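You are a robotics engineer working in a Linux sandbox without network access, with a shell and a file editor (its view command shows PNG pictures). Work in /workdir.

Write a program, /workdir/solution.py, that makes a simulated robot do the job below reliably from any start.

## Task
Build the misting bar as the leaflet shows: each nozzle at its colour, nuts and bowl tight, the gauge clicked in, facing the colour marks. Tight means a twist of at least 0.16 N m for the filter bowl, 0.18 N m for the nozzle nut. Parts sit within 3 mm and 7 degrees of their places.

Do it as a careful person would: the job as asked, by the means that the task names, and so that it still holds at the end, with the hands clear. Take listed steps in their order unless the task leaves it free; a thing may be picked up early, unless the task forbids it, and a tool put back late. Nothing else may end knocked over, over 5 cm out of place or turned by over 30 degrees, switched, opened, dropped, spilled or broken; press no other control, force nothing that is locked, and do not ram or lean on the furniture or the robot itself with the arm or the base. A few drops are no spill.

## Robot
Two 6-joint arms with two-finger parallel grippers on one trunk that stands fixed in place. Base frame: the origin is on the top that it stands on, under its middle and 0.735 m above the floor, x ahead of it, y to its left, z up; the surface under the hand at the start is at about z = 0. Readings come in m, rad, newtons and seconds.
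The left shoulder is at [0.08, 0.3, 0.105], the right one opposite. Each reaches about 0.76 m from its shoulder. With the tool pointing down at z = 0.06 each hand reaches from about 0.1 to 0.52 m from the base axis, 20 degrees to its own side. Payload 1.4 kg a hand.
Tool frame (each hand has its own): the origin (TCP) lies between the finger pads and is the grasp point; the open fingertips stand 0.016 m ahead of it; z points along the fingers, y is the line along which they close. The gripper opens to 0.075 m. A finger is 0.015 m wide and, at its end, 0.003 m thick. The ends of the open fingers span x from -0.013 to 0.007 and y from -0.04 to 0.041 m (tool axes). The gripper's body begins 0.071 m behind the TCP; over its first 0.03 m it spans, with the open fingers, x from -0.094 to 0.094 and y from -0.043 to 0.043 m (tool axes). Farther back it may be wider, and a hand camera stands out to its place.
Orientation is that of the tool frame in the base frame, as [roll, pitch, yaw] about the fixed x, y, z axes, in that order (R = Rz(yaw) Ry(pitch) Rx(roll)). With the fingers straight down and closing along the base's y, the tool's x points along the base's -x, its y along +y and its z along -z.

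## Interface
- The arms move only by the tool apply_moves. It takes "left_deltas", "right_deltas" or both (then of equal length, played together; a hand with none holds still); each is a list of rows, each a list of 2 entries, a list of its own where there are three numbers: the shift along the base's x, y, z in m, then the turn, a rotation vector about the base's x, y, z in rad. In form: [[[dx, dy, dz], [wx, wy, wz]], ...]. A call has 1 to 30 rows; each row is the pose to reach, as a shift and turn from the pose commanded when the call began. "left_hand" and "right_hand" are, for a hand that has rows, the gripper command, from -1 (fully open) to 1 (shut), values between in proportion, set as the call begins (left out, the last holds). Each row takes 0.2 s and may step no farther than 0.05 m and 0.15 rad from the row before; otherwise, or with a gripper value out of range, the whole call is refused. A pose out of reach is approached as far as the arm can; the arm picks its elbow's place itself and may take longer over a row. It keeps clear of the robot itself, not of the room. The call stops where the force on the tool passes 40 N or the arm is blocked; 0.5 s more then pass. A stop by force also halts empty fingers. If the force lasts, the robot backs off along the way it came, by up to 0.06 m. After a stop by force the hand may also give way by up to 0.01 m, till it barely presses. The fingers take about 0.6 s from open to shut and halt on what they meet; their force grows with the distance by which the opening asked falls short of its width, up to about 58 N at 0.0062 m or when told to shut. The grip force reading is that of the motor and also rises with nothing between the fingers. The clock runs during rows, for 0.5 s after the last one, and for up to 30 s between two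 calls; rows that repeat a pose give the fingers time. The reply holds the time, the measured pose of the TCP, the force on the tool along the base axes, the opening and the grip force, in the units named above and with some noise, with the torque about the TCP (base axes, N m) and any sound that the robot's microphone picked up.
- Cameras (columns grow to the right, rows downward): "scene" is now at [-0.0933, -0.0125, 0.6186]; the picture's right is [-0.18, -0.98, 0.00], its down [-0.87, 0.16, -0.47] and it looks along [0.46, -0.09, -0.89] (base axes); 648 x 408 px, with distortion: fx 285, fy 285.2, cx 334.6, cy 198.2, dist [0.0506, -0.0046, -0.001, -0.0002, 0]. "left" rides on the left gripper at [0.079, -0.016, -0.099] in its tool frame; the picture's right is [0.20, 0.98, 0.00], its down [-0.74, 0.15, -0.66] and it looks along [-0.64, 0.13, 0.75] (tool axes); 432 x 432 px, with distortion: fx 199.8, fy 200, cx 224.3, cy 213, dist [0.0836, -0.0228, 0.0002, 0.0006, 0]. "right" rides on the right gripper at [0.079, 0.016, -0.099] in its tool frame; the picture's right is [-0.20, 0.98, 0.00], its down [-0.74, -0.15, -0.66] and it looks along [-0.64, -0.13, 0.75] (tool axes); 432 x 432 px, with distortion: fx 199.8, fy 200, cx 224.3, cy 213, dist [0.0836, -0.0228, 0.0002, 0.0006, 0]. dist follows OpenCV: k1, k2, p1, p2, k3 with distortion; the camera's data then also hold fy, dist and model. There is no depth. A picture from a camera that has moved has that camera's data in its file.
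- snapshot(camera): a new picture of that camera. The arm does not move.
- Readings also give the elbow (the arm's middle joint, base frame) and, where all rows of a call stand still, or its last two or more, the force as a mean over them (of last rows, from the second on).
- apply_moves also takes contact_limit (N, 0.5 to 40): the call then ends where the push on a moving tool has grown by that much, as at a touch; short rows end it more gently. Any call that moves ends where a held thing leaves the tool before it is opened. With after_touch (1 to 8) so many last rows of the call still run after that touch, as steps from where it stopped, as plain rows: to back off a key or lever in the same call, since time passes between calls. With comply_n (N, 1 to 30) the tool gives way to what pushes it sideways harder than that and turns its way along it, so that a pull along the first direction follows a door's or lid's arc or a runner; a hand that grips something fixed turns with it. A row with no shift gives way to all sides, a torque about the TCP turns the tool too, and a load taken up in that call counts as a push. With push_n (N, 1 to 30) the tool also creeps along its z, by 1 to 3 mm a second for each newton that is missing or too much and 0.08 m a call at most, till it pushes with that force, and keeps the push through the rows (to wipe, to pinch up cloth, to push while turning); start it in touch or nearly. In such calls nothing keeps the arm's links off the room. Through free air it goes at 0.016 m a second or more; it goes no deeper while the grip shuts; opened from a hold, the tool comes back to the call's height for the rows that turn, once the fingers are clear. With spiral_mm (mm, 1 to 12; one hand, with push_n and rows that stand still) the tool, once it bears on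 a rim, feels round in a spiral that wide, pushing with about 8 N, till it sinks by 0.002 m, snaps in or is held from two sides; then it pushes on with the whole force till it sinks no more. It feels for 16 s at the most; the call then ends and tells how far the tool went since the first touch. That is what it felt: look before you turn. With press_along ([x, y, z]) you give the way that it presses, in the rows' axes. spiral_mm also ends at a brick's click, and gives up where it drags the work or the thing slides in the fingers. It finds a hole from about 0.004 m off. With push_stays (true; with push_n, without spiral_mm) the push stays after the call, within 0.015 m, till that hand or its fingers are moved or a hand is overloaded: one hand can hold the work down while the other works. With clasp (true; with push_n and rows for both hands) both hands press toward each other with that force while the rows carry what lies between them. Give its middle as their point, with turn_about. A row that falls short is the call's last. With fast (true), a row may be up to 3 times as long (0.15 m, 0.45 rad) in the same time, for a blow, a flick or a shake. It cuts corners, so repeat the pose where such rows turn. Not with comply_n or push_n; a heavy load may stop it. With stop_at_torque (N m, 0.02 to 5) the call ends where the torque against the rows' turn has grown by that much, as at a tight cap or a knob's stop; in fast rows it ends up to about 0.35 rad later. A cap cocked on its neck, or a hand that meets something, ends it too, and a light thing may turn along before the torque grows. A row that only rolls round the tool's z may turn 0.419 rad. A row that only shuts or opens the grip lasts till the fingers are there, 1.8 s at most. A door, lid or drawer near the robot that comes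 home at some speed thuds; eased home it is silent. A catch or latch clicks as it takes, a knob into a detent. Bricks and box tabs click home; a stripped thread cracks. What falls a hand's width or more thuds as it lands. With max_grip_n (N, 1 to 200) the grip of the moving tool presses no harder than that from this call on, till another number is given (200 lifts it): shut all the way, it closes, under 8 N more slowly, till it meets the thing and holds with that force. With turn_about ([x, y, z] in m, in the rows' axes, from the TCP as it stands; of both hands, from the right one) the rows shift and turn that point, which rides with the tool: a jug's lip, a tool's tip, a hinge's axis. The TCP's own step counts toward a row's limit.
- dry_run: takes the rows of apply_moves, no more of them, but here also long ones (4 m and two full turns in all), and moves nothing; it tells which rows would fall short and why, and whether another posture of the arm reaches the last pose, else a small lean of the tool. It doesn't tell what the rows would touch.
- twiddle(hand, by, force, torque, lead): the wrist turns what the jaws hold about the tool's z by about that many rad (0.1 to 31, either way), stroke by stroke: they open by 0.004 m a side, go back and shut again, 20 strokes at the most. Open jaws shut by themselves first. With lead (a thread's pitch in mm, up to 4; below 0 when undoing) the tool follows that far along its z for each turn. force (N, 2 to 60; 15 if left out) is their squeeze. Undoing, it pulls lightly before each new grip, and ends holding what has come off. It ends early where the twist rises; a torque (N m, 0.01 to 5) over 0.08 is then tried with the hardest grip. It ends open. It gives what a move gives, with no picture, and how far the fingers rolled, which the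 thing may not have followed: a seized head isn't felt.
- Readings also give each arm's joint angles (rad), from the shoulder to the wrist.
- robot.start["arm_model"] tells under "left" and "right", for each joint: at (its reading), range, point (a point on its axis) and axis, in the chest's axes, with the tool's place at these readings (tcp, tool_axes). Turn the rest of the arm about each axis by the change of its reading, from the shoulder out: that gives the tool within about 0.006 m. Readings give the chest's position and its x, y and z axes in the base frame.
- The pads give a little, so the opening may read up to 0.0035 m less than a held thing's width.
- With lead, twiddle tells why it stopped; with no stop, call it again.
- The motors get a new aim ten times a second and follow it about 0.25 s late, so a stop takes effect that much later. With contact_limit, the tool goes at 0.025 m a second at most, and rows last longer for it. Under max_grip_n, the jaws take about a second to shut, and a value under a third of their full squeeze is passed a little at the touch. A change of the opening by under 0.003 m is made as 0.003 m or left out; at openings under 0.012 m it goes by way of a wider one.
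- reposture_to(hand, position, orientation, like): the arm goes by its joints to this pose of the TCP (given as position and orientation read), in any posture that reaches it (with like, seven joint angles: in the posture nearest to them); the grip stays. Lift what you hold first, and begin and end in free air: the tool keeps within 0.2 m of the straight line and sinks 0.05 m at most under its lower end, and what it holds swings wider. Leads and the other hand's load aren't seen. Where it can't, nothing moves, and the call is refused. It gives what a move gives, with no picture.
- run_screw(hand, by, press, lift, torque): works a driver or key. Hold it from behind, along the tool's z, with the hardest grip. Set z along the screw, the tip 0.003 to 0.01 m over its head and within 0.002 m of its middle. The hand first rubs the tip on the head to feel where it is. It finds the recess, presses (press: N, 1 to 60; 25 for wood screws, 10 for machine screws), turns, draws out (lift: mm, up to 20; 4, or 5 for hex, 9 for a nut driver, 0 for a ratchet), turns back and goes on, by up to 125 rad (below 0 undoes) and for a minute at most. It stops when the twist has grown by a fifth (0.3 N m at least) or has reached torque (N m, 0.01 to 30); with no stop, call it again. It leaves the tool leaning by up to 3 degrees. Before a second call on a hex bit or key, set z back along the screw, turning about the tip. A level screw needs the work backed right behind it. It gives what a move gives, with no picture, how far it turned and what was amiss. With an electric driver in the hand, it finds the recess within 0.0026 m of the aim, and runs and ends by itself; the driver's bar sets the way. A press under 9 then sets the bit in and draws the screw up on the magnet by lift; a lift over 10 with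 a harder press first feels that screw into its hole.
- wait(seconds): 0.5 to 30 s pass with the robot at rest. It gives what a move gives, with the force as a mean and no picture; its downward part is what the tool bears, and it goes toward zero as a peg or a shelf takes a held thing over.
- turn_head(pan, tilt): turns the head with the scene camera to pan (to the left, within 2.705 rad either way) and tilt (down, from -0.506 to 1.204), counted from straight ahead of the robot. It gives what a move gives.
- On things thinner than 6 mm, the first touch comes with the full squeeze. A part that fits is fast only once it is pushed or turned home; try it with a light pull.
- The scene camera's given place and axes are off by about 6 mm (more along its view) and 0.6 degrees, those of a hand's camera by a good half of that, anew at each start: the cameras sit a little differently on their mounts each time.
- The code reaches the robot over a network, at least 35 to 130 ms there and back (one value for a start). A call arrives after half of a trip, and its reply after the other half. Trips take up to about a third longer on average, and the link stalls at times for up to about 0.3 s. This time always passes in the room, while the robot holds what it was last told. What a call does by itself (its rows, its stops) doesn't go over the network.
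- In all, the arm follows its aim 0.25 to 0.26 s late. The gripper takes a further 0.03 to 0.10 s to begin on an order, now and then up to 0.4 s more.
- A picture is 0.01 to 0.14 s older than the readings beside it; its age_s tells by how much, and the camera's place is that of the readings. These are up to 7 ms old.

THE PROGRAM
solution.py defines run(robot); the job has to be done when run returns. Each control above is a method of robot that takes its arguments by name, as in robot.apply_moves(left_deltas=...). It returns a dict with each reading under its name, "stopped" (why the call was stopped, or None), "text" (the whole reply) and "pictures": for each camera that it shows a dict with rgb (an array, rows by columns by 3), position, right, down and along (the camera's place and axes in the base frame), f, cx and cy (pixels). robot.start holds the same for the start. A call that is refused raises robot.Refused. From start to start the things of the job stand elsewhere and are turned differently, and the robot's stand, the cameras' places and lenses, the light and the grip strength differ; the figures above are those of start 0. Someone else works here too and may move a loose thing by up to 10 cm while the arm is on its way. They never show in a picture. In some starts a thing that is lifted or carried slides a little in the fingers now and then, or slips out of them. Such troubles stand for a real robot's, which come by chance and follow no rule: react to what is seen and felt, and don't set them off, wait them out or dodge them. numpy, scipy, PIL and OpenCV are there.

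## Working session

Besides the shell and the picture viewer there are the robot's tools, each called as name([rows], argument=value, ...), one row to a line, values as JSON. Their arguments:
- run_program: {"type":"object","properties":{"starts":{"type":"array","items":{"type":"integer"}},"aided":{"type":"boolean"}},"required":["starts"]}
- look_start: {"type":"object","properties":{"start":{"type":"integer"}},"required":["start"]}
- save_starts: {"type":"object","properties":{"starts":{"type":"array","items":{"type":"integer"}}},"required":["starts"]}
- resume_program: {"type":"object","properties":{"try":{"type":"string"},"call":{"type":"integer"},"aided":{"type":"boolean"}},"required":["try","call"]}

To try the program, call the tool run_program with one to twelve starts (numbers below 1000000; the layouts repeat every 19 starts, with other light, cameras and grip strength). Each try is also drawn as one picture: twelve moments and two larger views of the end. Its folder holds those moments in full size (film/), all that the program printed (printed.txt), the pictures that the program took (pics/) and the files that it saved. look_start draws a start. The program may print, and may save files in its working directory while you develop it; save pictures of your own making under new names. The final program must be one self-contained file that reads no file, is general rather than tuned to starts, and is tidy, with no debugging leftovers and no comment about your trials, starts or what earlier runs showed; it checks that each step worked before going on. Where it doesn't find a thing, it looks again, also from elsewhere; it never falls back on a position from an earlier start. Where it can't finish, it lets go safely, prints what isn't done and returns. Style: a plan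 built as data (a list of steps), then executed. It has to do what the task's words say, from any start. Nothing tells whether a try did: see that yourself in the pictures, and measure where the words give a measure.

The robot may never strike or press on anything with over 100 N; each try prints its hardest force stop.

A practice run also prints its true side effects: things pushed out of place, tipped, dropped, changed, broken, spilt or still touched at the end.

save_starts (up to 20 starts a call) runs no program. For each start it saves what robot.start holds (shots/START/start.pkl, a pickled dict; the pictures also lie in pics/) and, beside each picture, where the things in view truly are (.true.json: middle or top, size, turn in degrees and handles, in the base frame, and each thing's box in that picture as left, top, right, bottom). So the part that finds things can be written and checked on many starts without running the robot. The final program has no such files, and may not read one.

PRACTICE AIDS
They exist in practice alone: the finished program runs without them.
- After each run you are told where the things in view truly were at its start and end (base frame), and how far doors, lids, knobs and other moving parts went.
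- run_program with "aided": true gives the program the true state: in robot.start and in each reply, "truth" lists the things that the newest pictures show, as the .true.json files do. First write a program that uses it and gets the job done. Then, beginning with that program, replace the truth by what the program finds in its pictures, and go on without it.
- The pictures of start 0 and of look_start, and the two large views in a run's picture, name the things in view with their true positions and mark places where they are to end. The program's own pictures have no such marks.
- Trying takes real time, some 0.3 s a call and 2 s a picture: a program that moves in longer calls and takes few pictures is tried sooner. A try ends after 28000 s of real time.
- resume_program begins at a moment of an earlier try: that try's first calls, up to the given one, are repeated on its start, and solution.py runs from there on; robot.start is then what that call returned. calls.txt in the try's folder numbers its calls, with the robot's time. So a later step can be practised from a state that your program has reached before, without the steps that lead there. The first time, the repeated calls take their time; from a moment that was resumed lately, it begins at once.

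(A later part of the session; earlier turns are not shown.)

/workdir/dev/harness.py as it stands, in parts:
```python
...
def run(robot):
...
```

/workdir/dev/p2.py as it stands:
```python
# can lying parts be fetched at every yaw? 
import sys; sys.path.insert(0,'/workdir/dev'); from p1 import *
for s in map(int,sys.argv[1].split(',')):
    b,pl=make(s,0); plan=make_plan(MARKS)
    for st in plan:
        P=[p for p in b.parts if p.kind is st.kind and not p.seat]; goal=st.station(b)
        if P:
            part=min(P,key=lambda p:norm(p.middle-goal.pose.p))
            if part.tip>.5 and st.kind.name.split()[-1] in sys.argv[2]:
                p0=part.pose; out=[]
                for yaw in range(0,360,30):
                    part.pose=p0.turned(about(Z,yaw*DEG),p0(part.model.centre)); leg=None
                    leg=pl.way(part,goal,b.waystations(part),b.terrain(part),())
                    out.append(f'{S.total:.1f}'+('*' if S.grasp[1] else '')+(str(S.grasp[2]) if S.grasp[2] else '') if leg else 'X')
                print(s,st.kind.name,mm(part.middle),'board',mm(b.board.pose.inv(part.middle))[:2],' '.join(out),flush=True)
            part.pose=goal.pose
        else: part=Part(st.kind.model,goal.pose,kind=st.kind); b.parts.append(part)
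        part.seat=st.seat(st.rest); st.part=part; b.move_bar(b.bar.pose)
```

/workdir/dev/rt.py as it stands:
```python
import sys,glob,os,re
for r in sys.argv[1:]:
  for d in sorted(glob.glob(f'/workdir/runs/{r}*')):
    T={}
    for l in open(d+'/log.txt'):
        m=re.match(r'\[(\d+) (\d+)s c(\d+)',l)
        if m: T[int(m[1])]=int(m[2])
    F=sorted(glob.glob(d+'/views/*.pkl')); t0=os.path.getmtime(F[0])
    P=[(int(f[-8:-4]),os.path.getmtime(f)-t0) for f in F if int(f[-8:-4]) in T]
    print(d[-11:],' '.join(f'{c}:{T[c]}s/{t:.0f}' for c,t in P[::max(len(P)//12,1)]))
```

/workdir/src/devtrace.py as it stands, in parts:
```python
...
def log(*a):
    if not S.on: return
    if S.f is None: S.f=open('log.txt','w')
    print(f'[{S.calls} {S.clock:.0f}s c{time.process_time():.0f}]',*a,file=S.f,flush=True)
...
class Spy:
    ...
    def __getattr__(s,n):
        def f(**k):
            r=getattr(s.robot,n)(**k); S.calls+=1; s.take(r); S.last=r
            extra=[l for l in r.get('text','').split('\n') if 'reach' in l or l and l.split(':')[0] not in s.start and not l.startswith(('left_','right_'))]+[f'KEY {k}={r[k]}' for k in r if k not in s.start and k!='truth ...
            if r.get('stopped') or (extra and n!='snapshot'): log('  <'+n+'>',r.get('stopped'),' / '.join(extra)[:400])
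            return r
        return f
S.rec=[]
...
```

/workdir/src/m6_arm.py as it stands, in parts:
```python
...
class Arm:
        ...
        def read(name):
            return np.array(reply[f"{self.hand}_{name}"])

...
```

run_program(starts=[0,1,2,3,4,7,9,11,15,17], aided=true)

```text
start 0: the program ran to its end; ended at 412 s after 239 calls; force stops 0; side effects: none; picture: runs/013_start0/film.png
truly, at the start (base frame, m): filter screen middle [0.222, 0.119, 0.036], turned -11.0 degrees; thimble strainer middle [0.307, 0.239, 0.02], turned -88.0 degrees; red mist nozzle middle [0.292, -0.364, 0.025], turned 70.0 degrees; thimble strainer middle [0.202, 0.2, 0.02], turned 98.0 degrees; yellow mist nozzle middle [0.206, -0.284, 0.016], turned -66.0 degrees; thimble strainer middle [0.168, 0.202, 0.011], turned -76.0 degrees; green mist nozzle middle [0.304, -0.406, 0.025], turned 21.0 degrees; thimble strainer middle [0.193, 0.314, 0.02], turned -158.0 degrees; blue mist nozzle middle [0.279, -0.302, 0.025], turned -166.0 degrees; filter bowl middle [0.397, 0.304, 0.033], turned 38.0 degrees; pressure gauge middle [0.465, 0.25, 0.047], turned -65.0 degrees; nozzle nut middle [0.352, -0.257, 0.02], turned 88.0 degrees; nozzle nut middle [0.344, -0.374, 0.02], turned -100.0 degrees; nozzle nut middle [0.401, -0.298, 0.02], turned 70.0 degrees; nozzle nut middle [0.497, -0.32, 0.02], turned 89.0 degrees; yellow t-shirt middle [0.337, -0.561, 0.031], its own corners (two of the hem, then the upper outer ends) [[0.348, -0.593, 0.009], [0.355, -0.567, 0.001], [0.423, -0.503, 0.001], [0.237, -0.588, 0.002]], the middle of its top edge [0.32, -0.517, 0.002], 21% lying open
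truly, at the end (base frame, m): filter screen middle [0.222, 0.119, 0.036], turned -11.0 degrees; thimble strainer middle [0.307, 0.239, 0.02], turned -88.0 degrees; red mist nozzle middle [0.292, -0.364, 0.025], turned 70.0 degrees; thimble strainer middle [0.202, 0.2, 0.02], turned 98.0 degrees; yellow mist nozzle middle [0.206, -0.284, 0.016], turned -66.0 degrees; thimble strainer middle [0.168, 0.202, 0.011], turned -76.0 degrees; green mist nozzle middle [0.304, -0.406, 0.025], turned 21.0 degrees; thimble strainer middle [0.193, 0.314, 0.02], turned -158.0 degrees; blue mist nozzle middle [0.279, -0.302, 0.025], turned -166.0 degrees; filter bowl middle [0.397, 0.304, 0.033], turned 38.0 degrees; pressure gauge middle [0.375, 0.052, 0.095], turned -92.0 degrees; nozzle nut middle [0.352, -0.257, 0.02], turned 88.0 degrees; nozzle nut middle [0.344, -0.374, 0.02], turned -101.0 degrees; nozzle nut middle [0.401, -0.298, 0.02], turned 70.0 degrees; nozzle nut middle [0.497, -0.32, 0.02], turned 89.0 degrees
gauge clicked in, facing the marks: the gauge does not click in
gauge clicked in, facing the marks: the gauge does not click in
gauge clicked in, facing the marks: the gauge does not click in
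gauge clicked in, facing the marks: the gauge does not click in
gauge clicked in, facing the marks: the gauge does not click in
gauge clicked in, facing the marks: the gauge does not click in
gauge clicked in, facing the marks: the gauge does not click in
gauge clicked in, facing the marks: the gauge does not click in
gauge clicked in, facing the marks: the gauge does not click in
gauge clicked in, facing the marks: the gauge does not click in
Not done: gauge clicked in, facing the marks; strainer in the red port; red nozzle on its strainer; nut screwed over the red nozzle

start 1: the program ran to its end; ended at 752 s after 454 calls; force stops 0; side effects: none; picture: runs/013_start1/film.png
truly, at the start (base frame, m): filter screen middle [0.313, 0.251, 0.036], turned 96.0 degrees; thimble strainer middle [0.27, 0.273, 0.02], turned -15.0 degrees; red mist nozzle middle [0.286, -0.403, 0.016], turned -123.0 degrees; thimble strainer middle [0.184, 0.129, 0.011], turned 55.0 degrees; yellow mist nozzle middle [0.288, -0.314, 0.025], turned -131.0 degrees; thimble strainer middle [0.298, 0.128, 0.02], turned 104.0 degrees; thimble strainer middle [0.32, 0.293, 0.02], turned 34.0 degrees; blue mist nozzle middle [0.223, -0.349, 0.025], turned -18.0 degrees; filter bowl middle [0.395, 0.29, 0.039], turned -90.0 degrees; pressure gauge middle [0.501, 0.236, 0.019], turned -90.0 degrees; nozzle nut middle [0.314, -0.36, 0.02], turned 100.0 degrees; nozzle nut middle [0.367, -0.432, 0.02], turned -166.0 degrees; nozzle nut middle [0.399, -0.365, 0.02], turned 73.0 degrees; misting bar middle [0.37, -0.066, 0.044], turned -90.0 degrees; misting bar work board middle [0.355, -0.07, 0.015], turned -90.0 degrees; yellow t-shirt middle [0.337, -0.611, 0.031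], its own corners (two of the hem, then the upper outer ends) [[0.348, -0.643, 0.009], [0.355, -0.617, 0.001], [0.423, -0.553, 0.001], [0.237, -0.638, 0.002]], the middle of its top edge [0.32, -0.567, 0.002], 21% lying open
truly, at the end (base frame, m): filter screen middle [0.313, 0.251, 0.036], turned 96.0 degrees; thimble strainer middle [0.375, -0.113, 0.074], turned -89.0 degrees; red mist nozzle middle [0.286, -0.403, 0.017], turned -124.0 degrees; thimble strainer middle [0.289, -0.214, 0.016], turned 61.0 degrees; yellow mist nozzle middle [0.288, -0.314, 0.025], turned -131.0 degrees; thimble strainer middle [0.374, -0.058, 0.074], turned 87.0 degrees; green mist nozzle middle [0.271, -0.484, 0.025], turned 87.0 degrees; thimble strainer middle [0.32, 0.293, 0.02], turned 34.0 degrees; blue mist nozzle middle [0.223, -0.349, 0.025], turned -18.0 degrees; filter bowl middle [0.395, 0.29, 0.039], turned -90.0 degrees; pressure gauge middle [0.375, 0.002, 0.095], turned -88.0 degrees; nozzle nut middle [0.314, -0.36, 0.02], turned 100.0 degrees; nozzle nut middle [0.367, -0.432, 0.02], turned -166.0 degrees; nozzle nut middle [0.399, -0.365, 0.02], turned 73.0 degrees; nozzle nut middle [0.529, -0.426, 0.016], turned -60.0 degrees
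the strainer is hard to see between the fingers
strainer in the yellow port: the bar has moved
strainer in the yellow port: the strainer is not where it was
strainer in the yellow port: the strainer cannot be put there as it is held
gauge clicked in, facing the marks: the gauge does not click in
gauge clicked in, facing the marks: the gauge does not click in
gauge clicked in, facing the marks: the gauge does not click in
gauge clicked in, facing the marks: the gauge does not click in
gauge clicked in, facing the marks: the gauge does not click in
gauge clicked in, facing the marks: the gauge does not click in
gauge clicked in, facing the marks: the gauge does not click in
gauge clicked in, facing the marks: the gauge does not click in
gauge clicked in, facing the marks: the gauge does not click in
gauge clicked in, facing the marks: the gauge does not click in
Not done: gauge clicked in, facing the marks; red nozzle on its strainer

start 2: the program ran to its end; ended at 1319 s after 740 calls; force stops 0; side effects: none; picture: runs/013_start2/film.png
truly, at the start (base frame, m): filter screen middle [0.27, 0.231, 0.036], turned -172.0 degrees; thimble strainer middle [0.23, 0.091, 0.02], turned 48.0 degrees; red mist nozzle middle [0.236, -0.391, 0.025], turned -113.0 degrees; thimble strainer middle [0.156, 0.15, 0.02], turned -165.0 degrees; yellow mist nozzle middle [0.222, -0.31, 0.025], turned -59.0 degrees; thimble strainer middle [0.131, 0.053, 0.007], turned -3.0 degrees; green mist nozzle middle [0.187, -0.494, 0.016], turned 144.0 degrees; thimble strainer middle [0.345, 0.169, 0.02], turned 61.0 degrees; blue mist nozzle middle [0.195, -0.345, 0.033], turned -90.0 degrees; filter bowl middle [0.274, 0.314, 0.033], turned 167.0 degrees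; pressure gauge middle [0.441, 0.238, 0.019], turned -103.0 degrees; nozzle nut middle [0.283, -0.307, 0.02], turned -118.0 degrees; nozzle nut middle [0.258, -0.473, 0.02], turned 169.0 degrees; nozzle nut middle [0.355, -0.356, 0.02], turned -14.0 degrees; nozzle nut middle [0.342, -0.411, 0.02], turned 28.0 degrees; yellow t-shirt middle [0.287, -0.611, 0.031], its own corners (two of the hem, then the upper outer ends) [[0.298, -0.643, 0.009], [0.305, -0.617, 0.001], [0.373, -0.553, 0.001], [0.187, -0.638, 0.002]], the middle of its top edge [0.27, -0.567, 0.002], 21% lying open
truly, at the end (base frame, m): filter screen middle [0.27, 0.231, 0.036], turned -172.0 degrees; thimble strainer middle [0.325, -0.058, 0.074], turned 42.0 degrees; red mist nozzle middle [0.236, -0.391, 0.025], turned -113.0 degrees; thimble strainer middle [0.326, -0.17, 0.074], turned -127.0 degrees; yellow mist nozzle middle [0.222, -0.31, 0.025], turned -59.0 degrees; thimble strainer middle [0.131, 0.052, 0.007], turned -5.0 degrees; green mist nozzle middle [0.165, 0.016, 0.016], turned 150.0 degrees; thimble strainer middle [0.417, -0.138, 0.016], turned 68.0 degrees; blue mist nozzle middle [0.195, -0.345, 0.033], turned -90.0 degrees; filter bowl middle [0.261, 0.272, 0.033], turned -109.0 degrees; pressure gauge middle [0.441, 0.238, 0.019], turned -103.0 degrees; nozzle nut middle [0.283, -0.307, 0.02], turned -118.0 degrees; nozzle nut middle [0.258, -0.473, 0.02], turned 169.0 degrees; nozzle nut middle [0.355, -0.356, 0.02], turned -14.0 degrees; nozzle nut middle [0.342, -0.411, 0.02], turned 28.0 degrees
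strainer in the green port: the strainer is not where it was
strainer in the green port: the bar has moved
strainer in the green port: the strainer is not where it was
the strainer is hard to see between the fingers
strainer in the green port: the strainer does not go in
green nozzle on its strainer: the left arm was stopped: out of reach
green nozzle on its strainer: the fingers missed the green nozzle
green nozzle on its strainer: the fingers missed the green nozzle
green nozzle on its strainer: the fingers missed the green nozzle
green nozzle on its strainer: the fingers missed the green nozzle
green nozzle on its strainer: the fingers missed the green nozzle
green nozzle on its strainer: the fingers missed the green nozzle
green nozzle on its strainer: the fingers missed the green nozzle
green nozzle on its strainer: the fingers missed the green nozzle
green nozzle on its strainer: the left arm was stopped: out of reach
Not done: green nozzle on its strainer; nut screwed over the green nozzle

start 3: the program ran to its end; ended at 1015 s after 523 calls; force stops 0; side effects: none; picture: runs/013_start3/film.png
truly, at the start (base frame, m): filter screen middle [0.277, 0.284, 0.036], turned -63.0 degrees; thimble strainer middle [0.351, 0.298, 0.02], turned -176.0 degrees; red mist nozzle middle [0.152, -0.315, 0.016], turned -83.0 degrees; thimble strainer middle [0.232, 0.206, 0.02], turned -15.0 degrees; yellow mist nozzle middle [0.267, -0.238, 0.025], turned -80.0 degrees; thimble strainer middle [0.353, 0.333, 0.02], turned -28.0 degrees; thimble strainer middle [0.249, 0.383, 0.02], turned 172.0 degrees; blue mist nozzle middle [0.155, -0.265, 0.016], turned 76.0 degrees; filter bowl middle [0.301, 0.393, 0.033], turned -7.0 degrees;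 pressure gauge middle [0.479, 0.365, 0.017], turned 7.0 degrees; nozzle nut middle [0.318, -0.264, 0.02], turned -100.0 degrees; nozzle nut middle [0.302, -0.331, 0.02], turned -107.0 degrees; nozzle nut middle [0.412, -0.196, 0.02], turned 28.0 degrees; nozzle nut middle [0.456, -0.362, 0.02], turned 79.0 degrees; yellow t-shirt middle [0.287, -0.511, 0.031], its own corners (two of the hem, then the upper outer ends) [[0.298, -0.543, 0.009], [0.305, -0.517, 0.001], [0.373, -0.453, 0.001], [0.187, -0.538, 0.002]], the middle of its top edge [0.27, -0.467, 0.002], 21% lying open; misting bar middle [0.32, 0.034, 0.044], turned -90.0 degrees
truly, at the end (base frame, m): filter screen middle [0.277, 0.284, 0.036], turned -63.0 degrees; thimble strainer middle [0.326, 0.042, 0.074], turned -18.0 degrees; red mist nozzle middle [0.152, -0.315, 0.017], turned -83.0 degrees; thimble strainer middle [0.421, 0.014, 0.02], turned -169.0 degrees; yellow mist nozzle middle [0.267, -0.238, 0.025], turned -80.0 degrees; thimble strainer middle [0.353, 0.333, 0.02], turned -28.0 degrees; green mist nozzle middle [0.224, -0.383, 0.025], turned -84.0 degrees; thimble strainer middle [0.324, -0.126, 0.074], turned 57.0 degrees; blue mist nozzle middle [0.155, -0.265, 0.017], turned 76.0 degrees; filter bowl middle [0.308, 0.351, 0.033], turned -78.0 degrees; pressure gauge middle [0.479, 0.365, 0.016], turned 7.0 degrees; nozzle nut middle [0.318, -0.264, 0.02], turned -100.0 degrees; nozzle nut middle [0.302, -0.331, 0.02], turned -107.0 degrees; nozzle nut middle [0.412, -0.196, 0.02], turned 28.0 degrees; nozzle nut middle [0.456, -0.362, 0.02], turned 79.0 degrees
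strainer in the red port: the strainer is not in its place
the strainer is hard to see between the fingers
strainer in the red port: the strainer is not in its place
strainer in the blue port: the strainer is not where it was
strainer in the blue port: there is no way to take the strainer
strainer in the blue port: the left arm was stopped: out of reach
strainer in the blue port: the strainer cannot be put there as it is held
strainer in the blue port: there is no room for the fingers at the strainer
strainer in the blue port: the fingers missed the strainer
strainer in the blue port: the strainer does not go in
strainer in the blue port: the fingers missed the strainer
red nozzle on its strainer: there is no way to take the red nozzle
red nozzle on its strainer: there is no way to take the red nozzle
red nozzle on its strainer: there is no way to take the red nozzle
red nozzle on its strainer: there is no way to take the red nozzle
red nozzle on its strainer: there is no way to take the red nozzle
red nozzle on its strainer: there is no way to take the red nozzle
red nozzle on its strainer: there is no way to take the red nozzle
red nozzle on its strainer: there is no way to take the red nozzle
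red nozzle on its strainer: there is no way to take the red nozzle
red nozzle on its strainer: there is no way to take the red nozzle
Not done: red nozzle on its strainer; blue nozzle on its strainer

start 4: the program ran to its end; ended at 934 s after 435 calls; force stops 0; side effects: none; picture: runs/013_start4/film.png
truly, at the start (base frame, m): filter screen middle [0.143, 0.239, 0.027], turned 130.0 degrees; thimble strainer middle [0.311, 0.385, 0.02], turned 35.0 degrees; red mist nozzle middle [0.289, -0.278, 0.025], turned -117.0 degrees; thimble strainer middle [0.206, 0.153, 0.02], turned -180.0 degrees; yellow mist nozzle middle [0.217, -0.198, 0.025], turned -176.0 degrees; thimble strainer middle [0.295, 0.157, 0.02], turned 131.0 degrees; green mist nozzle middle [0.336, -0.374, 0.025], turned 175.0 degrees; thimble strainer middle [0.297, 0.242, 0.02], turned -90.0 degrees; blue mist nozzle middle [0.297, -0.225, 0.025], turned -125.0 degrees; filter bowl middle [0.386, 0.395, 0.033], turned -32.0 degrees; pressure gauge middle [0.455, 0.348, 0.019], turned -78.0 degrees; nozzle nut middle [0.355, -0.235, 0.02], turned -90.0 degrees; nozzle nut middle [0.355, -0.31, 0.02], turned -90.0 degrees; nozzle nut middle [0.498, -0.223, 0.02], turned -36.0 degrees; nozzle nut middle [0.497, -0.343, 0.02], turned -19.0 degrees; yellow t-shirt middle [0.337, -0.511, 0.031], its own corners (two of the hem, then the upper outer ends) [[0.348, -0.543, 0.009], [0.355, -0.517, 0.001], [0.423, -0.453, 0.001], [0.237, -0.538, 0.002]], the middle of its top edge [0.32, -0.467, 0.002], 21% lying open
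truly, at the end (base frame, m): filter screen middle [0.374, 0.17, 0.095], turned -175.0 degrees; thimble strainer middle [0.311, 0.385, 0.02], turned 35.0 degrees; red mist nozzle middle [0.289, -0.278, 0.025], turned -117.0 degrees; thimble strainer middle [0.206, 0.153, 0.02], turned -180.0 degrees; yellow mist nozzle middle [0.217, -0.198, 0.025], turned -176.0 degrees; thimble strainer middle [0.295, 0.157, 0.02], turned 131.0 degrees; green mist nozzle middle [0.336, -0.374, 0.025], turned 175.0 degrees; thimble strainer middle [0.297, 0.242, 0.02], turned -90.0 degrees; blue mist nozzle middle [0.297, -0.225, 0.025], turned -125.0 degrees; filter bowl middle [0.375, 0.17, 0.099], turned 21.0 degrees; pressure gauge middle [0.455, 0.348, 0.019], turned -78.0 degrees; nozzle nut middle [0.355, -0.235, 0.02], turned -90.0 degrees; nozzle nut middle [0.355, -0.31, 0.02], turned -90.0 degrees; nozzle nut middle [0.498, -0.223, 0.02], turned -36.0 degrees; nozzle nut middle [0.497, -0.343, 0.02], turned -19.0 degrees
screen in the filter head: the left arm was stopped: out of reach
bowl screwed over the screen: the bowl has moved
bowl screwed over the screen: the bowl is not where it was
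bowl screwed over the screen: the bowl does not come tight
bowl screwed over the screen: the bowl does not come tight
bowl screwed over the screen: the bowl does not come tight
The misting bar is built.

start 7: the program ran to its end; ended at 633 s after 290 calls; force stops 0; side effects: none; picture: runs/013_start7/film.png
truly, at the start (base frame, m): filter screen middle [0.34, 0.188, 0.036], turned -79.0 degrees; thimble strainer middle [0.275, 0.115, 0.02], turned 136.0 degrees; red mist nozzle middle [0.245, -0.445, 0.033], turned -90.0 degrees; thimble strainer middle [0.242, 0.068, 0.02], turned 136.0 degrees; yellow mist nozzle middle [0.28, -0.341, 0.025], turned 93.0 degrees; thimble strainer middle [0.167, 0.055, 0.011], turned 176.0 degrees; green mist nozzle middle [0.293, -0.49, 0.025], turned 32.0 degrees; thimble strainer middle [0.205, 0.232, 0.02], turned 75.0 degrees; blue mist nozzle middle [0.275, -0.407, 0.025], turned -75.0 degrees; filter bowl middle [0.395, 0.24, 0.039], turned -90.0 degrees; pressure gauge middle [0.501, 0.187, 0.019], turned -71.0 degrees; nozzle nut middle [0.37, -0.364, 0.02], turned 87.0 degrees; nozzle nut middle [0.312, -0.537, 0.02], turned -167.0 degrees; nozzle nut middle [0.462, -0.415, 0.02], turned -172.0 degrees; nozzle nut middle [0.465, -0.527, 0.02], turned 20.0 degrees; yellow t-shirt middle [0.337, -0.661, 0.031], its own corners (two of the hem, then the upper outer ends) [[0.348, -0.693, 0.009], [0.355, -0.667, 0.001], [0.423, -0.603, 0.001], [0.237, -0.688, 0.002]], the middle of its top edge [0.32, -0.617, 0.002], 21% lying open
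truly, at the end (base frame, m): filter screen middle [0.374, 0.02, 0.095], turned -85.0 degrees; thimble strainer middle [0.275, 0.115, 0.02], turned 136.0 degrees; red mist nozzle middle [0.245, -0.445, 0.033], turned -90.0 degrees; thimble strainer middle [0.242, 0.068, 0.02], turned 136.0 degrees; yellow mist nozzle middle [0.28, -0.341, 0.025], turned 93.0 degrees; thimble strainer middle [0.167, 0.055, 0.011], turned 176.0 degrees; green mist nozzle middle [0.293, -0.49, 0.025], turned 32.0 degrees; thimble strainer middle [0.205, 0.232, 0.02], turned 75.0 degrees; blue mist nozzle middle [0.275, -0.407, 0.025], turned -75.0 degrees; filter bowl middle [0.375, 0.02, 0.099], turned -90.0 degrees; pressure gauge middle [0.501, 0.187, 0.019], turned -71.0 degrees; nozzle nut middle [0.37, -0.364, 0.02], turned 87.0 degrees; nozzle nut middle [0.312, -0.537, 0.02], turned -167.0 degrees; nozzle nut middle [0.462, -0.415, 0.02], turned -172.0 degrees; nozzle nut middle [0.465, -0.527, 0.02], turned 20.0 degrees
bowl screwed over the screen: the bowl does not come tight
The misting bar is built.

start 9: the program ran to its end; ended at 708 s after 408 calls; force stops 0; side effects: none; picture: runs/013_start9/film.png
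truly, at the start (base frame, m): filter screen middle [0.314, 0.222, 0.036], turned -121.0 degrees; thimble strainer middle [0.263, 0.065, 0.02], turned 48.0 degrees; red mist nozzle middle [0.298, -0.464, 0.025], turned -110.0 degrees; thimble strainer middle [0.267, 0.137, 0.02], turned -116.0 degrees; yellow mist nozzle middle [0.282, -0.369, 0.025], turned -83.0 degrees; thimble strainer middle [0.149, 0.047, 0.011], turned -98.0 degrees; green mist nozzle middle [0.207, -0.505, 0.016], turned -118.0 degrees; thimble strainer middle [0.195, 0.167, 0.02], turned -176.0 degrees; blue mist nozzle middle [0.245, -0.395, 0.033], turned -90.0 degrees; filter bowl middle [0.395, 0.24, 0.039], turned -90.0 degrees; pressure gauge middle [0.419, 0.18, 0.019], turned -62.0 degrees; nozzle nut middle [0.331, -0.377, 0.02], turned 100.0 degrees; nozzle nut middle [0.367, -0.534, 0.02], turned -60.0 degrees; nozzle nut middle [0.51, -0.419, 0.02], turned 93.0 degrees; nozzle nut middle [0.417, -0.541, 0.02], turned 180.0 degrees; yellow t-shirt middle [0.337, -0.661, 0.031], its own corners (two of the hem, then the upper outer ends) [[0.348, -0.693, 0.009], [0.355, -0.667, 0.001], [0.423, -0.603, 0.001], [0.237, -0.688, 0.002]], the middle of its top edge [0.32, -0.617, 0.002], 21% lying open
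truly, at the end (base frame, m): filter screen middle [0.314, 0.222, 0.036], turned -121.0 degrees; thimble strainer middle [0.375, -0.107, 0.074], turned 44.0 degrees; red mist nozzle middle [0.298, -0.464, 0.025], turned -110.0 degrees; thimble strainer middle [0.267, 0.137, 0.02], turned -116.0 degrees; yellow mist nozzle middle [0.282, -0.369, 0.025], turned -83.0 degrees; thimble strainer middle [0.375, -0.165, 0.074], turned -92.0 degrees; thimble strainer middle [0.195, 0.167, 0.02], turned -176.0 degrees; blue mist nozzle middle [0.245, -0.395, 0.033], turned -90.0 degrees; filter bowl middle [0.395, 0.24, 0.039], turned -90.0 degrees; pressure gauge middle [0.375, -0.048, 0.095], turned -89.0 degrees; nozzle nut middle [0.331, -0.377, 0.02], turned 100.0 degrees; nozzle nut middle [0.367, -0.534, 0.02], turned -60.0 degrees; nozzle nut middle [0.51, -0.419, 0.02], turned 93.0 degrees; nozzle nut middle [0.417, -0.541, 0.02], turned 180.0 degrees
gauge clicked in, facing the marks: the gauge does not click in
gauge clicked in, facing the marks: the gauge does not click in
gauge clicked in, facing the marks: the gauge does not click in
gauge clicked in, facing the marks: the gauge does not click in
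gauge clicked in, facing the marks: the gauge does not click in
gauge clicked in, facing the marks: the gauge does not click in
gauge clicked in, facing the marks: the gauge does not click in
gauge clicked in, facing the marks: the gauge does not click in
gauge clicked in, facing the marks: the gauge does not click in
gauge clicked in, facing the marks: the gauge does not click in
Not done: gauge clicked in, facing the marks

start 11: the program ran to its end; ended at 504 s after 245 calls; force stops 0; side effects: none; picture: runs/013_start11/film.png
truly, at the start (base frame, m): filter screen middle [0.365, 0.121, 0.036], turned 12.0 degrees; thimble strainer middle [0.293, 0.047, 0.02], turned 100.0 degrees; red mist nozzle middle [0.335, -0.431, 0.025], turned 149.0 degrees; thimble strainer middle [0.296, 0.083, 0.02], turned 65.0 degrees; yellow mist nozzle middle [0.292, -0.35, 0.025], turned 175.0 degrees; thimble strainer middle [0.205, 0.115, 0.02], turned 92.0 degrees; green mist nozzle middle [0.219, -0.479, 0.025], turned 14.0 degrees; thimble strainer middle [0.163, 0.19, 0.011], turned -153.0 degrees; blue mist nozzle middle [0.245, -0.395, 0.033], turned -90.0 degrees; filter bowl middle [0.351, 0.236, 0.033], turned 162.0 degrees; pressure gauge middle [0.435, 0.123, 0.019], turned -125.0 degrees; nozzle nut middle [0.355, -0.385, 0.02], turned -90.0 degrees; nozzle nut middle [0.376, -0.495, 0.02], turned 3.0 degrees; nozzle nut middle [0.452, -0.344, 0.02], turned -99.0 degrees; nozzle nut middle [0.508, -0.502, 0.02], turned -134.0 degrees; yellow t-shirt middle [0.337, -0.661, 0.031], its own corners (two of the hem, then the upper outer ends) [[0.348, -0.693, 0.009], [0.355, -0.667, 0.001], [0.423, -0.603, 0.001], [0.237, -0.688,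 0.002]], the middle of its top edge [0.32, -0.617, 0.002], 21% lying open
truly, at the end (base frame, m): filter screen middle [0.365, 0.121, 0.036], turned 12.0 degrees; thimble strainer middle [0.375, -0.109, 0.074], turned 107.0 degrees; red mist nozzle middle [0.335, -0.431, 0.025], turned 149.0 degrees; thimble strainer middle [0.375, -0.163, 0.074], turned 76.0 degrees; yellow mist nozzle middle [0.292, -0.35, 0.025], turned 175.0 degrees; thimble strainer middle [0.205, 0.115, 0.02], turned 92.0 degrees; green mist nozzle middle [0.219, -0.479, 0.025], turned 14.0 degrees; thimble strainer middle [0.163, 0.19, 0.011], turned -153.0 degrees; blue mist nozzle middle [0.245, -0.395, 0.033], turned -90.0 degrees; filter bowl middle [0.362, 0.278, 0.033], turned 77.0 degrees; pressure gauge middle [0.234, 0.005, 0.019], turned -151.0 degrees; nozzle nut middle [0.355, -0.385, 0.02], turned -90.0 degrees; nozzle nut middle [0.376, -0.495, 0.02], turned 4.0 degrees; nozzle nut middle [0.452, -0.344, 0.02], turned -99.0 degrees; nozzle nut middle [0.508, -0.502, 0.02], turned -134.0 degrees
strainer in the yellow port: the strainer has moved
gauge clicked in, facing the marks: the gauge is not where it was
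gauge clicked in, facing the marks: there is no way to take the gauge
gauge clicked in, facing the marks: there is no room for the fingers at the gauge
gauge clicked in, facing the marks: there is no room for the fingers at the gauge
gauge clicked in, facing the marks: there is no room for the fingers at the gauge
gauge clicked in, facing the marks: there is no room for the fingers at the gauge
gauge clicked in, facing the marks: there is no room for the fingers at the gauge
gauge clicked in, facing the marks: there is no room for the fingers at the gauge
gauge clicked in, facing the marks: there is no room for the fingers at the gauge
gauge clicked in, facing the marks: there is no room for the fingers at the gauge
Not done: gauge clicked in, facing the marks

start 15: the program ran to its end; ended at 208 s after 78 calls; force stops 0; side effects: none; picture: runs/013_start15/film.png
truly, at the start (base frame, m): filter screen middle [0.163, 0.236, 0.011], turned -95.0 degrees; red mist nozzle middle [0.272, -0.291, 0.025], turned 19.0 degrees; thimble strainer middle [0.403, 0.367, 0.02], turned 135.0 degrees; yellow mist nozzle middle [0.28, -0.189, 0.025], turned -64.0 degrees; thimble strainer middle [0.21, 0.175, 0.02], turned -113.0 degrees; blue mist nozzle middle [0.297, -0.244, 0.025], turned -147.0 degrees; filter bowl middle [0.314, 0.373, 0.033], turned 46.0 degrees; pressure gauge middle [0.486, 0.353, 0.019], turned -26.0 degrees; nozzle nut middle [0.355, -0.235, 0.02], turned -90.0 degrees; nozzle nut middle [0.355, -0.351, 0.02], turned 127.0 degrees; nozzle nut middle [0.502, -0.254, 0.02], turned -132.0 degrees; nozzle nut middle [0.408, -0.282, 0.02], turned 162.0 degrees; yellow t-shirt middle [0.337, -0.511, 0.031], its own corners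 (two of the hem, then the upper outer ends) [[0.348, -0.543, 0.009], [0.355, -0.517, 0.001], [0.423, -0.453, 0.001], [0.237, -0.538, 0.002]], the middle of its top edge [0.32, -0.467, 0.002], 21% lying open; misting bar middle [0.37, 0.034, 0.044], turned -90.0 degrees; misting bar work board middle [0.355, 0.03, 0.015], turned -90.0 degrees; misting bar leaflet middle [0.645, 0.008, 0.133], turned -89.0 degrees
truly, at the end (base frame, m): filter screen middle [0.163, 0.236, 0.011], turned -95.0 degrees; thimble strainer middle [0.147, 0.334, 0.011], turned 166.0 degrees; red mist nozzle middle [0.272, -0.291, 0.025], turned 19.0 degrees; thimble strainer middle [0.403, 0.367, 0.02], turned 135.0 degrees; yellow mist nozzle middle [0.28, -0.189, 0.025], turned -64.0 degrees; thimble strainer middle [0.21, 0.175, 0.02], turned -113.0 degrees; green mist nozzle middle [0.219, -0.394, 0.025], turned -26.0 degrees; blue mist nozzle middle [0.297, -0.244, 0.025], turned -147.0 degrees; filter bowl middle [0.314, 0.373, 0.033], turned 46.0 degrees; pressure gauge middle [0.486, 0.353, 0.019], turned -26.0 degrees; nozzle nut middle [0.355, -0.235, 0.02], turned -90.0 degrees; nozzle nut middle [0.355, -0.351, 0.02], turned 127.0 degrees; nozzle nut middle [0.502, -0.254, 0.02], turned -132.0 degrees; nozzle nut middle [0.408, -0.282, 0.02], turned 162.0 degrees
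screen in the filter head: there is no room for the fingers at the screen
screen in the filter head: there is no way to take the screen
screen in the filter head: there is no way to take the screen
screen in the filter head: there is no way to take the screen
screen in the filter head: there is no way to take the screen
screen in the filter head: there is no way to take the screen
screen in the filter head: there is no way to take the screen
screen in the filter head: there is no way to take the screen
screen in the filter head: there is no way to take the screen
screen in the filter head: there is no way to take the screen
Not done: screen in the filter head; bowl screwed over the screen

start 17: the program ran to its end; ended at 554 s after 286 calls; force stops 0; side effects: none; picture: runs/013_start17/film.png
truly, at the start (base frame, m): filter screen middle [0.145, 0.112, 0.011], turned -99.0 degrees; thimble strainer middle [0.356, 0.174, 0.02], turned 46.0 degrees; thimble strainer middle [0.35, 0.218, 0.02], turned 81.0 degrees; yellow mist nozzle middle [0.219, -0.354, 0.025], turned -98.0 degrees; thimble strainer middle [0.148, 0.245, 0.011], turned 56.0 degrees; green mist nozzle middle [0.219, -0.496, 0.025], turned 80.0 degrees; thimble strainer middle [0.301, 0.12, 0.02], turned -150.0 degrees; blue mist nozzle middle [0.281, -0.385, 0.025], turned -121.0 degrees; filter bowl middle [0.295, 0.26, 0.033], turned 87.0 degrees; pressure gauge middle [0.504, 0.166, 0.019], turned -160.0 degrees; nozzle nut middle [0.341, -0.357, 0.02], turned 119.0 degrees; nozzle nut middle [0.349, -0.483, 0.02], turned -154.0 degrees; nozzle nut middle [0.485, -0.353, 0.02], turned -52.0 degrees; nozzle nut middle [0.49, -0.461, 0.02], turned -114.0 degrees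; misting bar middle [0.37, -0.116, 0.044], turned -90.0 degrees; misting bar work board middle [0.355, -0.12, 0.015], turned -90.0 degrees
truly, at the end (base frame, m): filter screen middle [0.375, 0.019, 0.095], turned -94.0 degrees; thimble strainer middle [0.375, -0.164, 0.074], turned -24.0 degrees; red mist nozzle middle [0.29, -0.464, 0.025], turned 52.0 degrees; thimble strainer middle [0.375, -0.221, 0.074], turned 47.0 degrees; yellow mist nozzle middle [0.219, -0.354, 0.025], turned -98.0 degrees; thimble strainer middle [0.148, 0.245, 0.011], turned 56.0 degrees; thimble strainer middle [0.375, -0.107, 0.074], turned -112.0 degrees; blue mist nozzle middle [0.281, -0.385, 0.025], turned -121.0 degrees; filter bowl middle [0.282, 0.261, 0.033], turned 170.0 degrees; pressure gauge middle [0.504, 0.166, 0.019], turned -159.0 degrees; nozzle nut middle [0.341, -0.357, 0.02], turned 119.0 degrees; nozzle nut middle [0.349, -0.483, 0.02], turned -154.0 degrees; misting bar middle [0.37, -0.116, 0.044], turned -90.0 degrees; misting bar work board middle [0.355, -0.12, 0.015], turned -90.0 degrees; misting bar leaflet middle [0.643, -0.122, 0.133], turned -90.0 degrees
er in the blue port: the left arm was stopped: out of reach
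strainer in the blue port: the left arm was stopped: out of reach
strainer in the blue port: the left arm was stopped: out of reach
strainer in the blue port: the left arm was stopped: stopped in row 3 (left hand): the arm was blocked (forearm on something outside); the commanded pose is now the measured one
strainer in the blue port: the left arm was stopped: stopped in row 4 (left hand): the arm was blocked (forearm on something outside); the commanded pose is now the measured one
strainer in the blue port: the left arm was stopped: stopped in row 4 (left hand): the arm was blocked (forearm on something outside); the commanded pose is now the measured one
strainer in the blue port: the left arm was stopped: stopped in row 4 (left hand): the arm was blocked (forearm on something outside); the commanded pose is now the measured one
strainer in the blue port: the left arm was stopped: stopped in row 4 (left hand): the arm was blocked (forearm on something outside); the commanded pose is now the measured one
strainer in the blue port: the left arm was stopped: stopped in row 4 (left hand): the arm was blocked (forearm on something outside); the commanded pose is now the measured one
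strainer in the blue port: the left arm was stopped: stopped in row 4 (left hand): the arm was blocked (forearm on something outside); the commanded pose is now the measured one
clearing the hands: the left arm was stopped: stopped in row 4 (left hand): the arm was blocked (forearm on something outside); the commanded pose is now the measured one
clearing the hands: the left arm was stopped: stopped in row 4 (left hand): the arm was blocked (forearm on something outside); the commanded pose is now the measured one
clearing the hands: the left arm was stopped: stopped in row 4 (left hand): the arm was blocked (forearm on something outside); the commanded pose is now the measured one
clearing the hands: the left arm was stopped: stopped in row 4 (left hand): the arm was blocked (forearm on something outside); the commanded pose is now the measured one
clearing the hands: the left arm was stopped: stopped in row 4 (left hand): the arm was blocked (forearm on something outside); the commanded pose is now the measured one
clearing the hands: the left arm was stopped: stopped in row 4 (left hand): the arm was blocked (forearm on something outside); the commanded pose is now the measured one
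Not done: strainer in the blue port
```

```bash
cd /workdir
grep -h maxrss runs/013_*/log.txt | cut -c1-60 | tr '\n' ' '; echo; grep -h "KEY\|<.*>" runs/013_*/log.txt | sed 's/^\[[^]]*\]//; s/[0-9.]\+/N/g' | cut -c1-220 | sort | uniq -c | sort -rn | head -12; grep -A32 -m1 "on rim" runs/013_start0/log.txt | cut -c1-130 | head -24; grep -A7 -m1 facing\ [-0-9] runs/013_start9/log.txt | cut -c1-130
```

```text
[239 412s c52] maxrss 238 [454 752s c101] maxrss 239 [245 504s c110] maxrss 233 [78 208s c79] maxrss 233 [286 554s c85] maxrss 237 [740 1319s c117] maxrss 252 [523 1015s c172] maxrss 252 [435 934s c87] maxrss 238 [290 633s c67] maxrss 229 [408 708s c99] maxrss 230 
   1583    <apply_moves> None left joints allow a turn about the tool's z of: [N, -N] / KEY left joints allow a turn about the tool's z of=[N, -N]
    921    <apply_moves> None right joints allow a turn about the tool's z of: [N, -N] / KEY right joints allow a turn about the tool's z of=[N, -N]
    128    <apply_moves> None left joints allow a turn about the tool's z of: [N, -N] / stops so far: N / KEY left joints allow a turn about the tool's z of=[N, -N] / KEY stops so far=N
     25    <apply_moves> stopped in row N (left hand): the torque grew by the amount asked; the commanded pose is now the measured one left joints allow a turn about the tool's z of: [N, -N] / stopped in row N (left hand): the t
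     12    <apply_moves> stopped in row N (left hand): the arm was blocked (forearm on something outside); the commanded pose is now the measured one left joints allow a turn about the tool's z of: [N, N] / the left forearm lean
      8    <reposture_to> None stops so far: N / KEY stops so far=N
      8    <apply_moves> stopped in row N (left hand): the arm was blocked (hand on something outside); the commanded pose is now the measured one left joints allow a turn about the tool's z of: [N, -N] / stops so far: N / stopp
      5    <apply_moves> None left hand out of reach, approached as far as the arm can: row N (row N: the arm would meet the robot's body; short by N m and N rad) / left joints allow a turn about the tool's z of: [N, -N] / KEY l
      4    <apply_moves> None left joints allow a turn about the tool's z of: [N, N] / KEY left joints allow a turn about the tool's z of=[N, N]
      2    <apply_moves> None left joints allow a turn about the tool's z of: [N, -N] / heard: snap / KEY left joints allow a turn about the tool's z of=[N, -N] / KEY heard=snap
      2    <apply_moves> None left hand out of reach, approached as far as the arm can: row N (row N: the arm would meet the robot's body; short by N m and N rad) / left joints allow a turn about the tool's z of: [N, N] / KEY le
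      1    <apply_moves> stopped in row N (left hand): the held thing left the tool; the commanded pose is now the measured one left joints allow a turn about the tool's z of: [N, -N] / stopped in row N (left hand): the held thi
[91 215s c48]   on rim [-0.4  0.5  2.7]
[92 216s c48]   <apply_moves> None left joints allow a turn about the tool's z of: [2.793, -1.396] / KEY left joints allow a turn 
[92 216s c48]   push 12 [-1.   0.5 -2. ] [ 0.9 -1.3 12.5] False
[93 217s c48]   <apply_moves> None left joints allow a turn about the tool's z of: [2.793, -1.396] / heard: snap / KEY left joints
[93 217s c48]   push 16 [-1.4  0.4 -3.6] [ 0.7 -0.3 14.7] False
[94 218s c48]   <apply_moves> None left joints allow a turn about the tool's z of: [2.793, -1.396] / KEY left joints allow a turn 
[94 218s c48]   push 20 [-2.   0.3 -4.7] [ 1.9 -0.5 20.8] False
[95 219s c48]   <apply_moves> None left joints allow a turn about the tool's z of: [2.793, -1.396] / KEY left joints allow a turn 
[95 219s c48]   push 24 [-3.5  1.3 -6.6] [-0.2  0.3 22.3] False
[96 220s c48]   <apply_moves> None left joints allow a turn about the tool's z of: [2.793, -1.396] / KEY left joints allow a turn 
[96 220s c48]   push 28 [ -3.7   1.5 -10.9] [ 0.4 -0.8 27.3] False
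[97 221s c48]   <apply_moves> None left joints allow a turn about the tool's z of: [2.793, -1.396] / KEY left joints allow a turn 
[97 221s c48]   push 32 [ -3.9   1.5 -11.9] [-2.2  1.  30.4] False
[98 222s c48]   <apply_moves> None left joints allow a turn about the tool's z of: [2.793, -1.396] / KEY left joints allow a turn 
[98 222s c48]   push 36 [ -4.2   1.8 -12.5] [-0.6  1.8 33.4] False
[99 223s c48]   <apply_moves> None left joints allow a turn about the tool's z of: [2.793, -1.396] / KEY left joints allow a turn 
[100 224s c48]   <apply_moves> None left joints allow a turn about the tool's z of: [2.793, -1.396] / KEY left joints allow a turn
[100 224s c48] !!! the gauge does not click in
[100 224s c48] ===== gauge clicked in, facing the marks
[101 226s c48]   <apply_moves> None left joints allow a turn about the tool's z of: [2.793, -1.222] / KEY left joints allow a turn
[102 226s c48]    sight 0.79 641 [ 0.6  0.5 -0.5] [-0.08  0.03  0.11]
[103 228s c48]   <apply_moves> None left joints allow a turn about the tool's z of: [2.793, -1.396] / KEY left joints allow a turn
[104 232s c48]   <apply_moves> None left joints allow a turn about the tool's z of: [2.793, -1.396] / KEY left joints allow a turn
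[104 232s c48]    trim [1.9 0.5] [3, 4] [ 0.7 -0.4] [ 0.7 -0.4]
[247 496s c93]   facing -0.8
[248 497s c93]   <apply_moves> None right joints allow a turn about the tool's z of: [1.396, -2.793] / KEY right joints allow a tu
[249 498s c93]   <apply_moves> None right joints allow a turn about the tool's z of: [1.396, -2.793] / KEY right joints allow a tu
[249 498s c93]   push 8 [-0.8 -0.1 -0.7] [1.8 1.6 9. ] False
[250 499s c93]   <apply_moves> None right joints allow a turn about the tool's z of: [1.396, -2.793] / KEY right joints allow a tu
[250 499s c93]   push 12 [-1.   0.2 -1.7] [-0.7 -1.2  9.3] False
[251 500s c93]   <apply_moves> None right joints allow a turn about the tool's z of: [1.396, -2.793] / KEY right joints allow a tu
[251 500s c93]   push 16 [-1.1  0.1 -2.3] [-0.8 -0.2 12.7] False
```

```bash
cd /workdir; python3 - <<'E'
import sys,re,glob; sys.path.insert(0,'dev'); from ed import sub
s=open('src/devtrace.py').read(); a=s.index("            extra=["); b=s.index("            return r\n")
s=s[:a]+'''            extra=[l for l in r.get('text','').split('\\n') if l and l.split(':')[0] not in s.start and not l.startswith(('left_','right_','stop')) and 'joints allow' not in l]
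            if r.get('stopped') or (extra and n!='snapshot'): log('  <'+n+'>',(r.get('stopped') or '').split('; the comm')[0],' / '.join(extra)[:300])
'''+s[b:]; open('src/devtrace.py','w').write(s)
for f in glob.glob('runs/013_*/log.txt'):
    out=[]
    for l in open(f):
        if '<' in l and '>' in l and ('<apply' in l or '<repos' in l):
            l=re.sub(r"( / )?KEY .*","",l.rstrip('\n')); l=re.sub(r"( / )?(left|right) joints allow[^\]]*\]","",l); l=re.sub(r"( / )?stops so far: \d+","",l); l=re.sub(r"; the commanded pose is now the measured one","",l); l=re.sub(r" / stopped in row.*","",l)
            if l.rstrip().endswith('None'): continue
            l+='\n'
        out.append(l)
    open(f,'w').write(''.join(out))
E
grep "heard" runs/013_*/log.txt | cut -c6-150; grep -h "lean" runs/013_start17/log.txt | grep forearm | head -2 | cut -c1-300; grep -A14 -m1 facing\ [-0-9] runs/013_start9/log.txt | cut -c1-130 | tail -11;  grep -A8 -m1 facing\ [-0-9] runs/013_start1/log.txt | cut -c1-130; python3 dev/rt.py 013 2>&1 | tail -12 | cut -c1-200
```

```text
013_start0/log.txt:[93 217s c48]   <apply_moves> None  / heard: snap
013_start1/log.txt:[282 530s c96]   <apply_moves> None  / heard: snap
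013_start9/log.txt:[253 502s c93]   <apply_moves> None  / heard: snap
[274 537s c84]   <apply_moves> stopped in row 3 (left hand): the arm was blocked (forearm on something outside)  / the left forearm leant on something, up to 40 N / hardest press of base, trunk or arm so far: 39 N
[275 538s c84]   <apply_moves> stopped in row 4 (left hand): the arm was blocked (forearm on something outside)  / the left forearm leant on something, up to 54 N / hardest press of base, trunk or arm so far: 53 N
[252 501s c93]   push 20 [-1.6  0.2 -3.4] [-0.6  0.6 18.7] False
[253 502s c93]   <apply_moves> None  / heard: snap
[253 502s c93]   push 24 [-2.5 -0.3 -5.7] [-1.1  0.7 23.3] False
[259 509s c94]    sight 0.65 769 [-0.1  0.6 -0.6] [-0.03 -0.04  0.21]
[259 509s c94]    sight 0.55 213 [ 0.3  0.1 -0.8] [-0.03  0.02  0.02]
[259 509s c94] inspect 0.67 [-1.   0.3 -0.6] gauge [375.7 -47.9  94.9] tip 1 | err [ 0.7  0.1 -0.1] tilt 0 yaw -89.0 true [375. -4
[259 509s c94] ===== gauge clicked in, facing the marks
[261 513s c95]    sight 0.66 719 [-0.2 -0.1 -0.5] [-0.01 -0.03  0.01]
[263 519s c95]    trim [0.4 1.6] [3, 4] [0.9 0.4] [0.9 0.4]
[265 522s c95]   on rim [-1.  -0.5  1.2]
[266 523s c95]   push 12 [-0.8 -0.3 -1.2] [ 2.2  1.9 11.7] False
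[277 525s c96]   facing -1.4
[279 527s c96]   push 8 [-0.1  0.  -1.8] [ 0.5 -0.3  7.9] False
[280 528s c96]   push 12 [-0.3  0.3 -2.9] [-2.   2.2  8.8] False
[281 529s c96]   push 16 [-0.2  0.5 -3.5] [ 0.1  0.9 13.4] False
[282 530s c96]   <apply_moves> None  / heard: snap
[282 530s c96]   push 20 [-0.   0.3 -5.1] [ 1.1 -0.8 19.6] False
[283 531s c96]   push 24 [-0.   0.3 -6.3] [-2.2  3.1 21.5] False
[289 538s c96]    sight 0.69 626 [ 1.1 -2.9 -0.4] [-0.02  0.02 -0.45]
[289 538s c97]    sight 0.70 340 [ 1.5 -2.1 -1. ] [-0.03  0.05 -0.46]
/013_start0 4:5s/0 10:19s/22 16:36s/47 22:49s/68 28:63s/90 36:84s/125 42:100s/149 48:113s/168 55:131s/190 62:171s/333 74:188s/363 85:203s/398 118:247s/502 160:297s/623 209:365s/802
/013_start1 4:5s/0 21:46s/63 38:82s/121 54:116s/171 75:185s/350 107:232s/445 144:297s/562 174:355s/661 209:407s/810 238:464s/938 263:503s/1060 307:562s/1219 440:730s/1731
013_start11 6:13s/10 18:42s/54 30:66s/92 44:101s/147 57:131s/190 72:190s/373 96:232s/457 114:263s/507 139:311s/600 164:363s/720 186:404s/807 205:436s/872 230:477s/962
013_start15 4:5s/0 8:14s/16 12:20s/28 16:30s/43 20:37s/54 24:48s/70 28:56s/82 33:69s/109 37:79s/124 42:94s/143 47:107s/161 51:114s/171 55:125s/185 59:158s/333 64:170s/355 68:179s/376 72:188s/394 76:19
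013_start17 4:6s/0 16:36s/47 28:66s/91 43:105s/156 57:141s/203 76:209s/407 99:253s/481 128:301s/577 155:340s/664 178:382s/743 205:427s/845 227:457s/918 249:492s/993
/013_start2 4:5s/0 35:74s/111 67:182s/342 107:266s/472 155:338s/609 207:429s/833 276:548s/1556 345:668s/2233 409:776s/2781 477:891s/3203 546:1002s/3433 625:1123s/3670 700:1245s/3967
/013_start3 10:14s/18 37:81s/122 65:178s/378 95:245s/479 136:323s/647 187:413s/846 231:494s/1029 282:590s/1237 332:669s/1439 376:743s/1646 422:819s/1835 476:918s/2076 516:995s/2249
/013_start4 4:5s/0 19:43s/58 35:85s/124 50:121s/176 69:190s/370 93:234s/455 118:288s/544 133:325s/594 154:364s/665 190:435s/847 246:548s/1144 304:669s/1457 361:782s/1733 417:900s/2070
/013_start7 4:6s/0 14:29s/36 24:49s/65 35:73s/111 45:95s/143 57:131s/190 70:180s/367 86:208s/426 113:249s/517 128:269s/555 146:298s/622 183:388s/854 235:500s/1118 288:622s/1453
/013_start9 4:6s/0 18:34s/44 33:69s/100 47:95s/140 64:170s/347 93:220s/441 119:262s/534 151:322s/684 182:378s/829 205:425s/944 229:468s/1044 261:513s/1160 365:649s/1604
```

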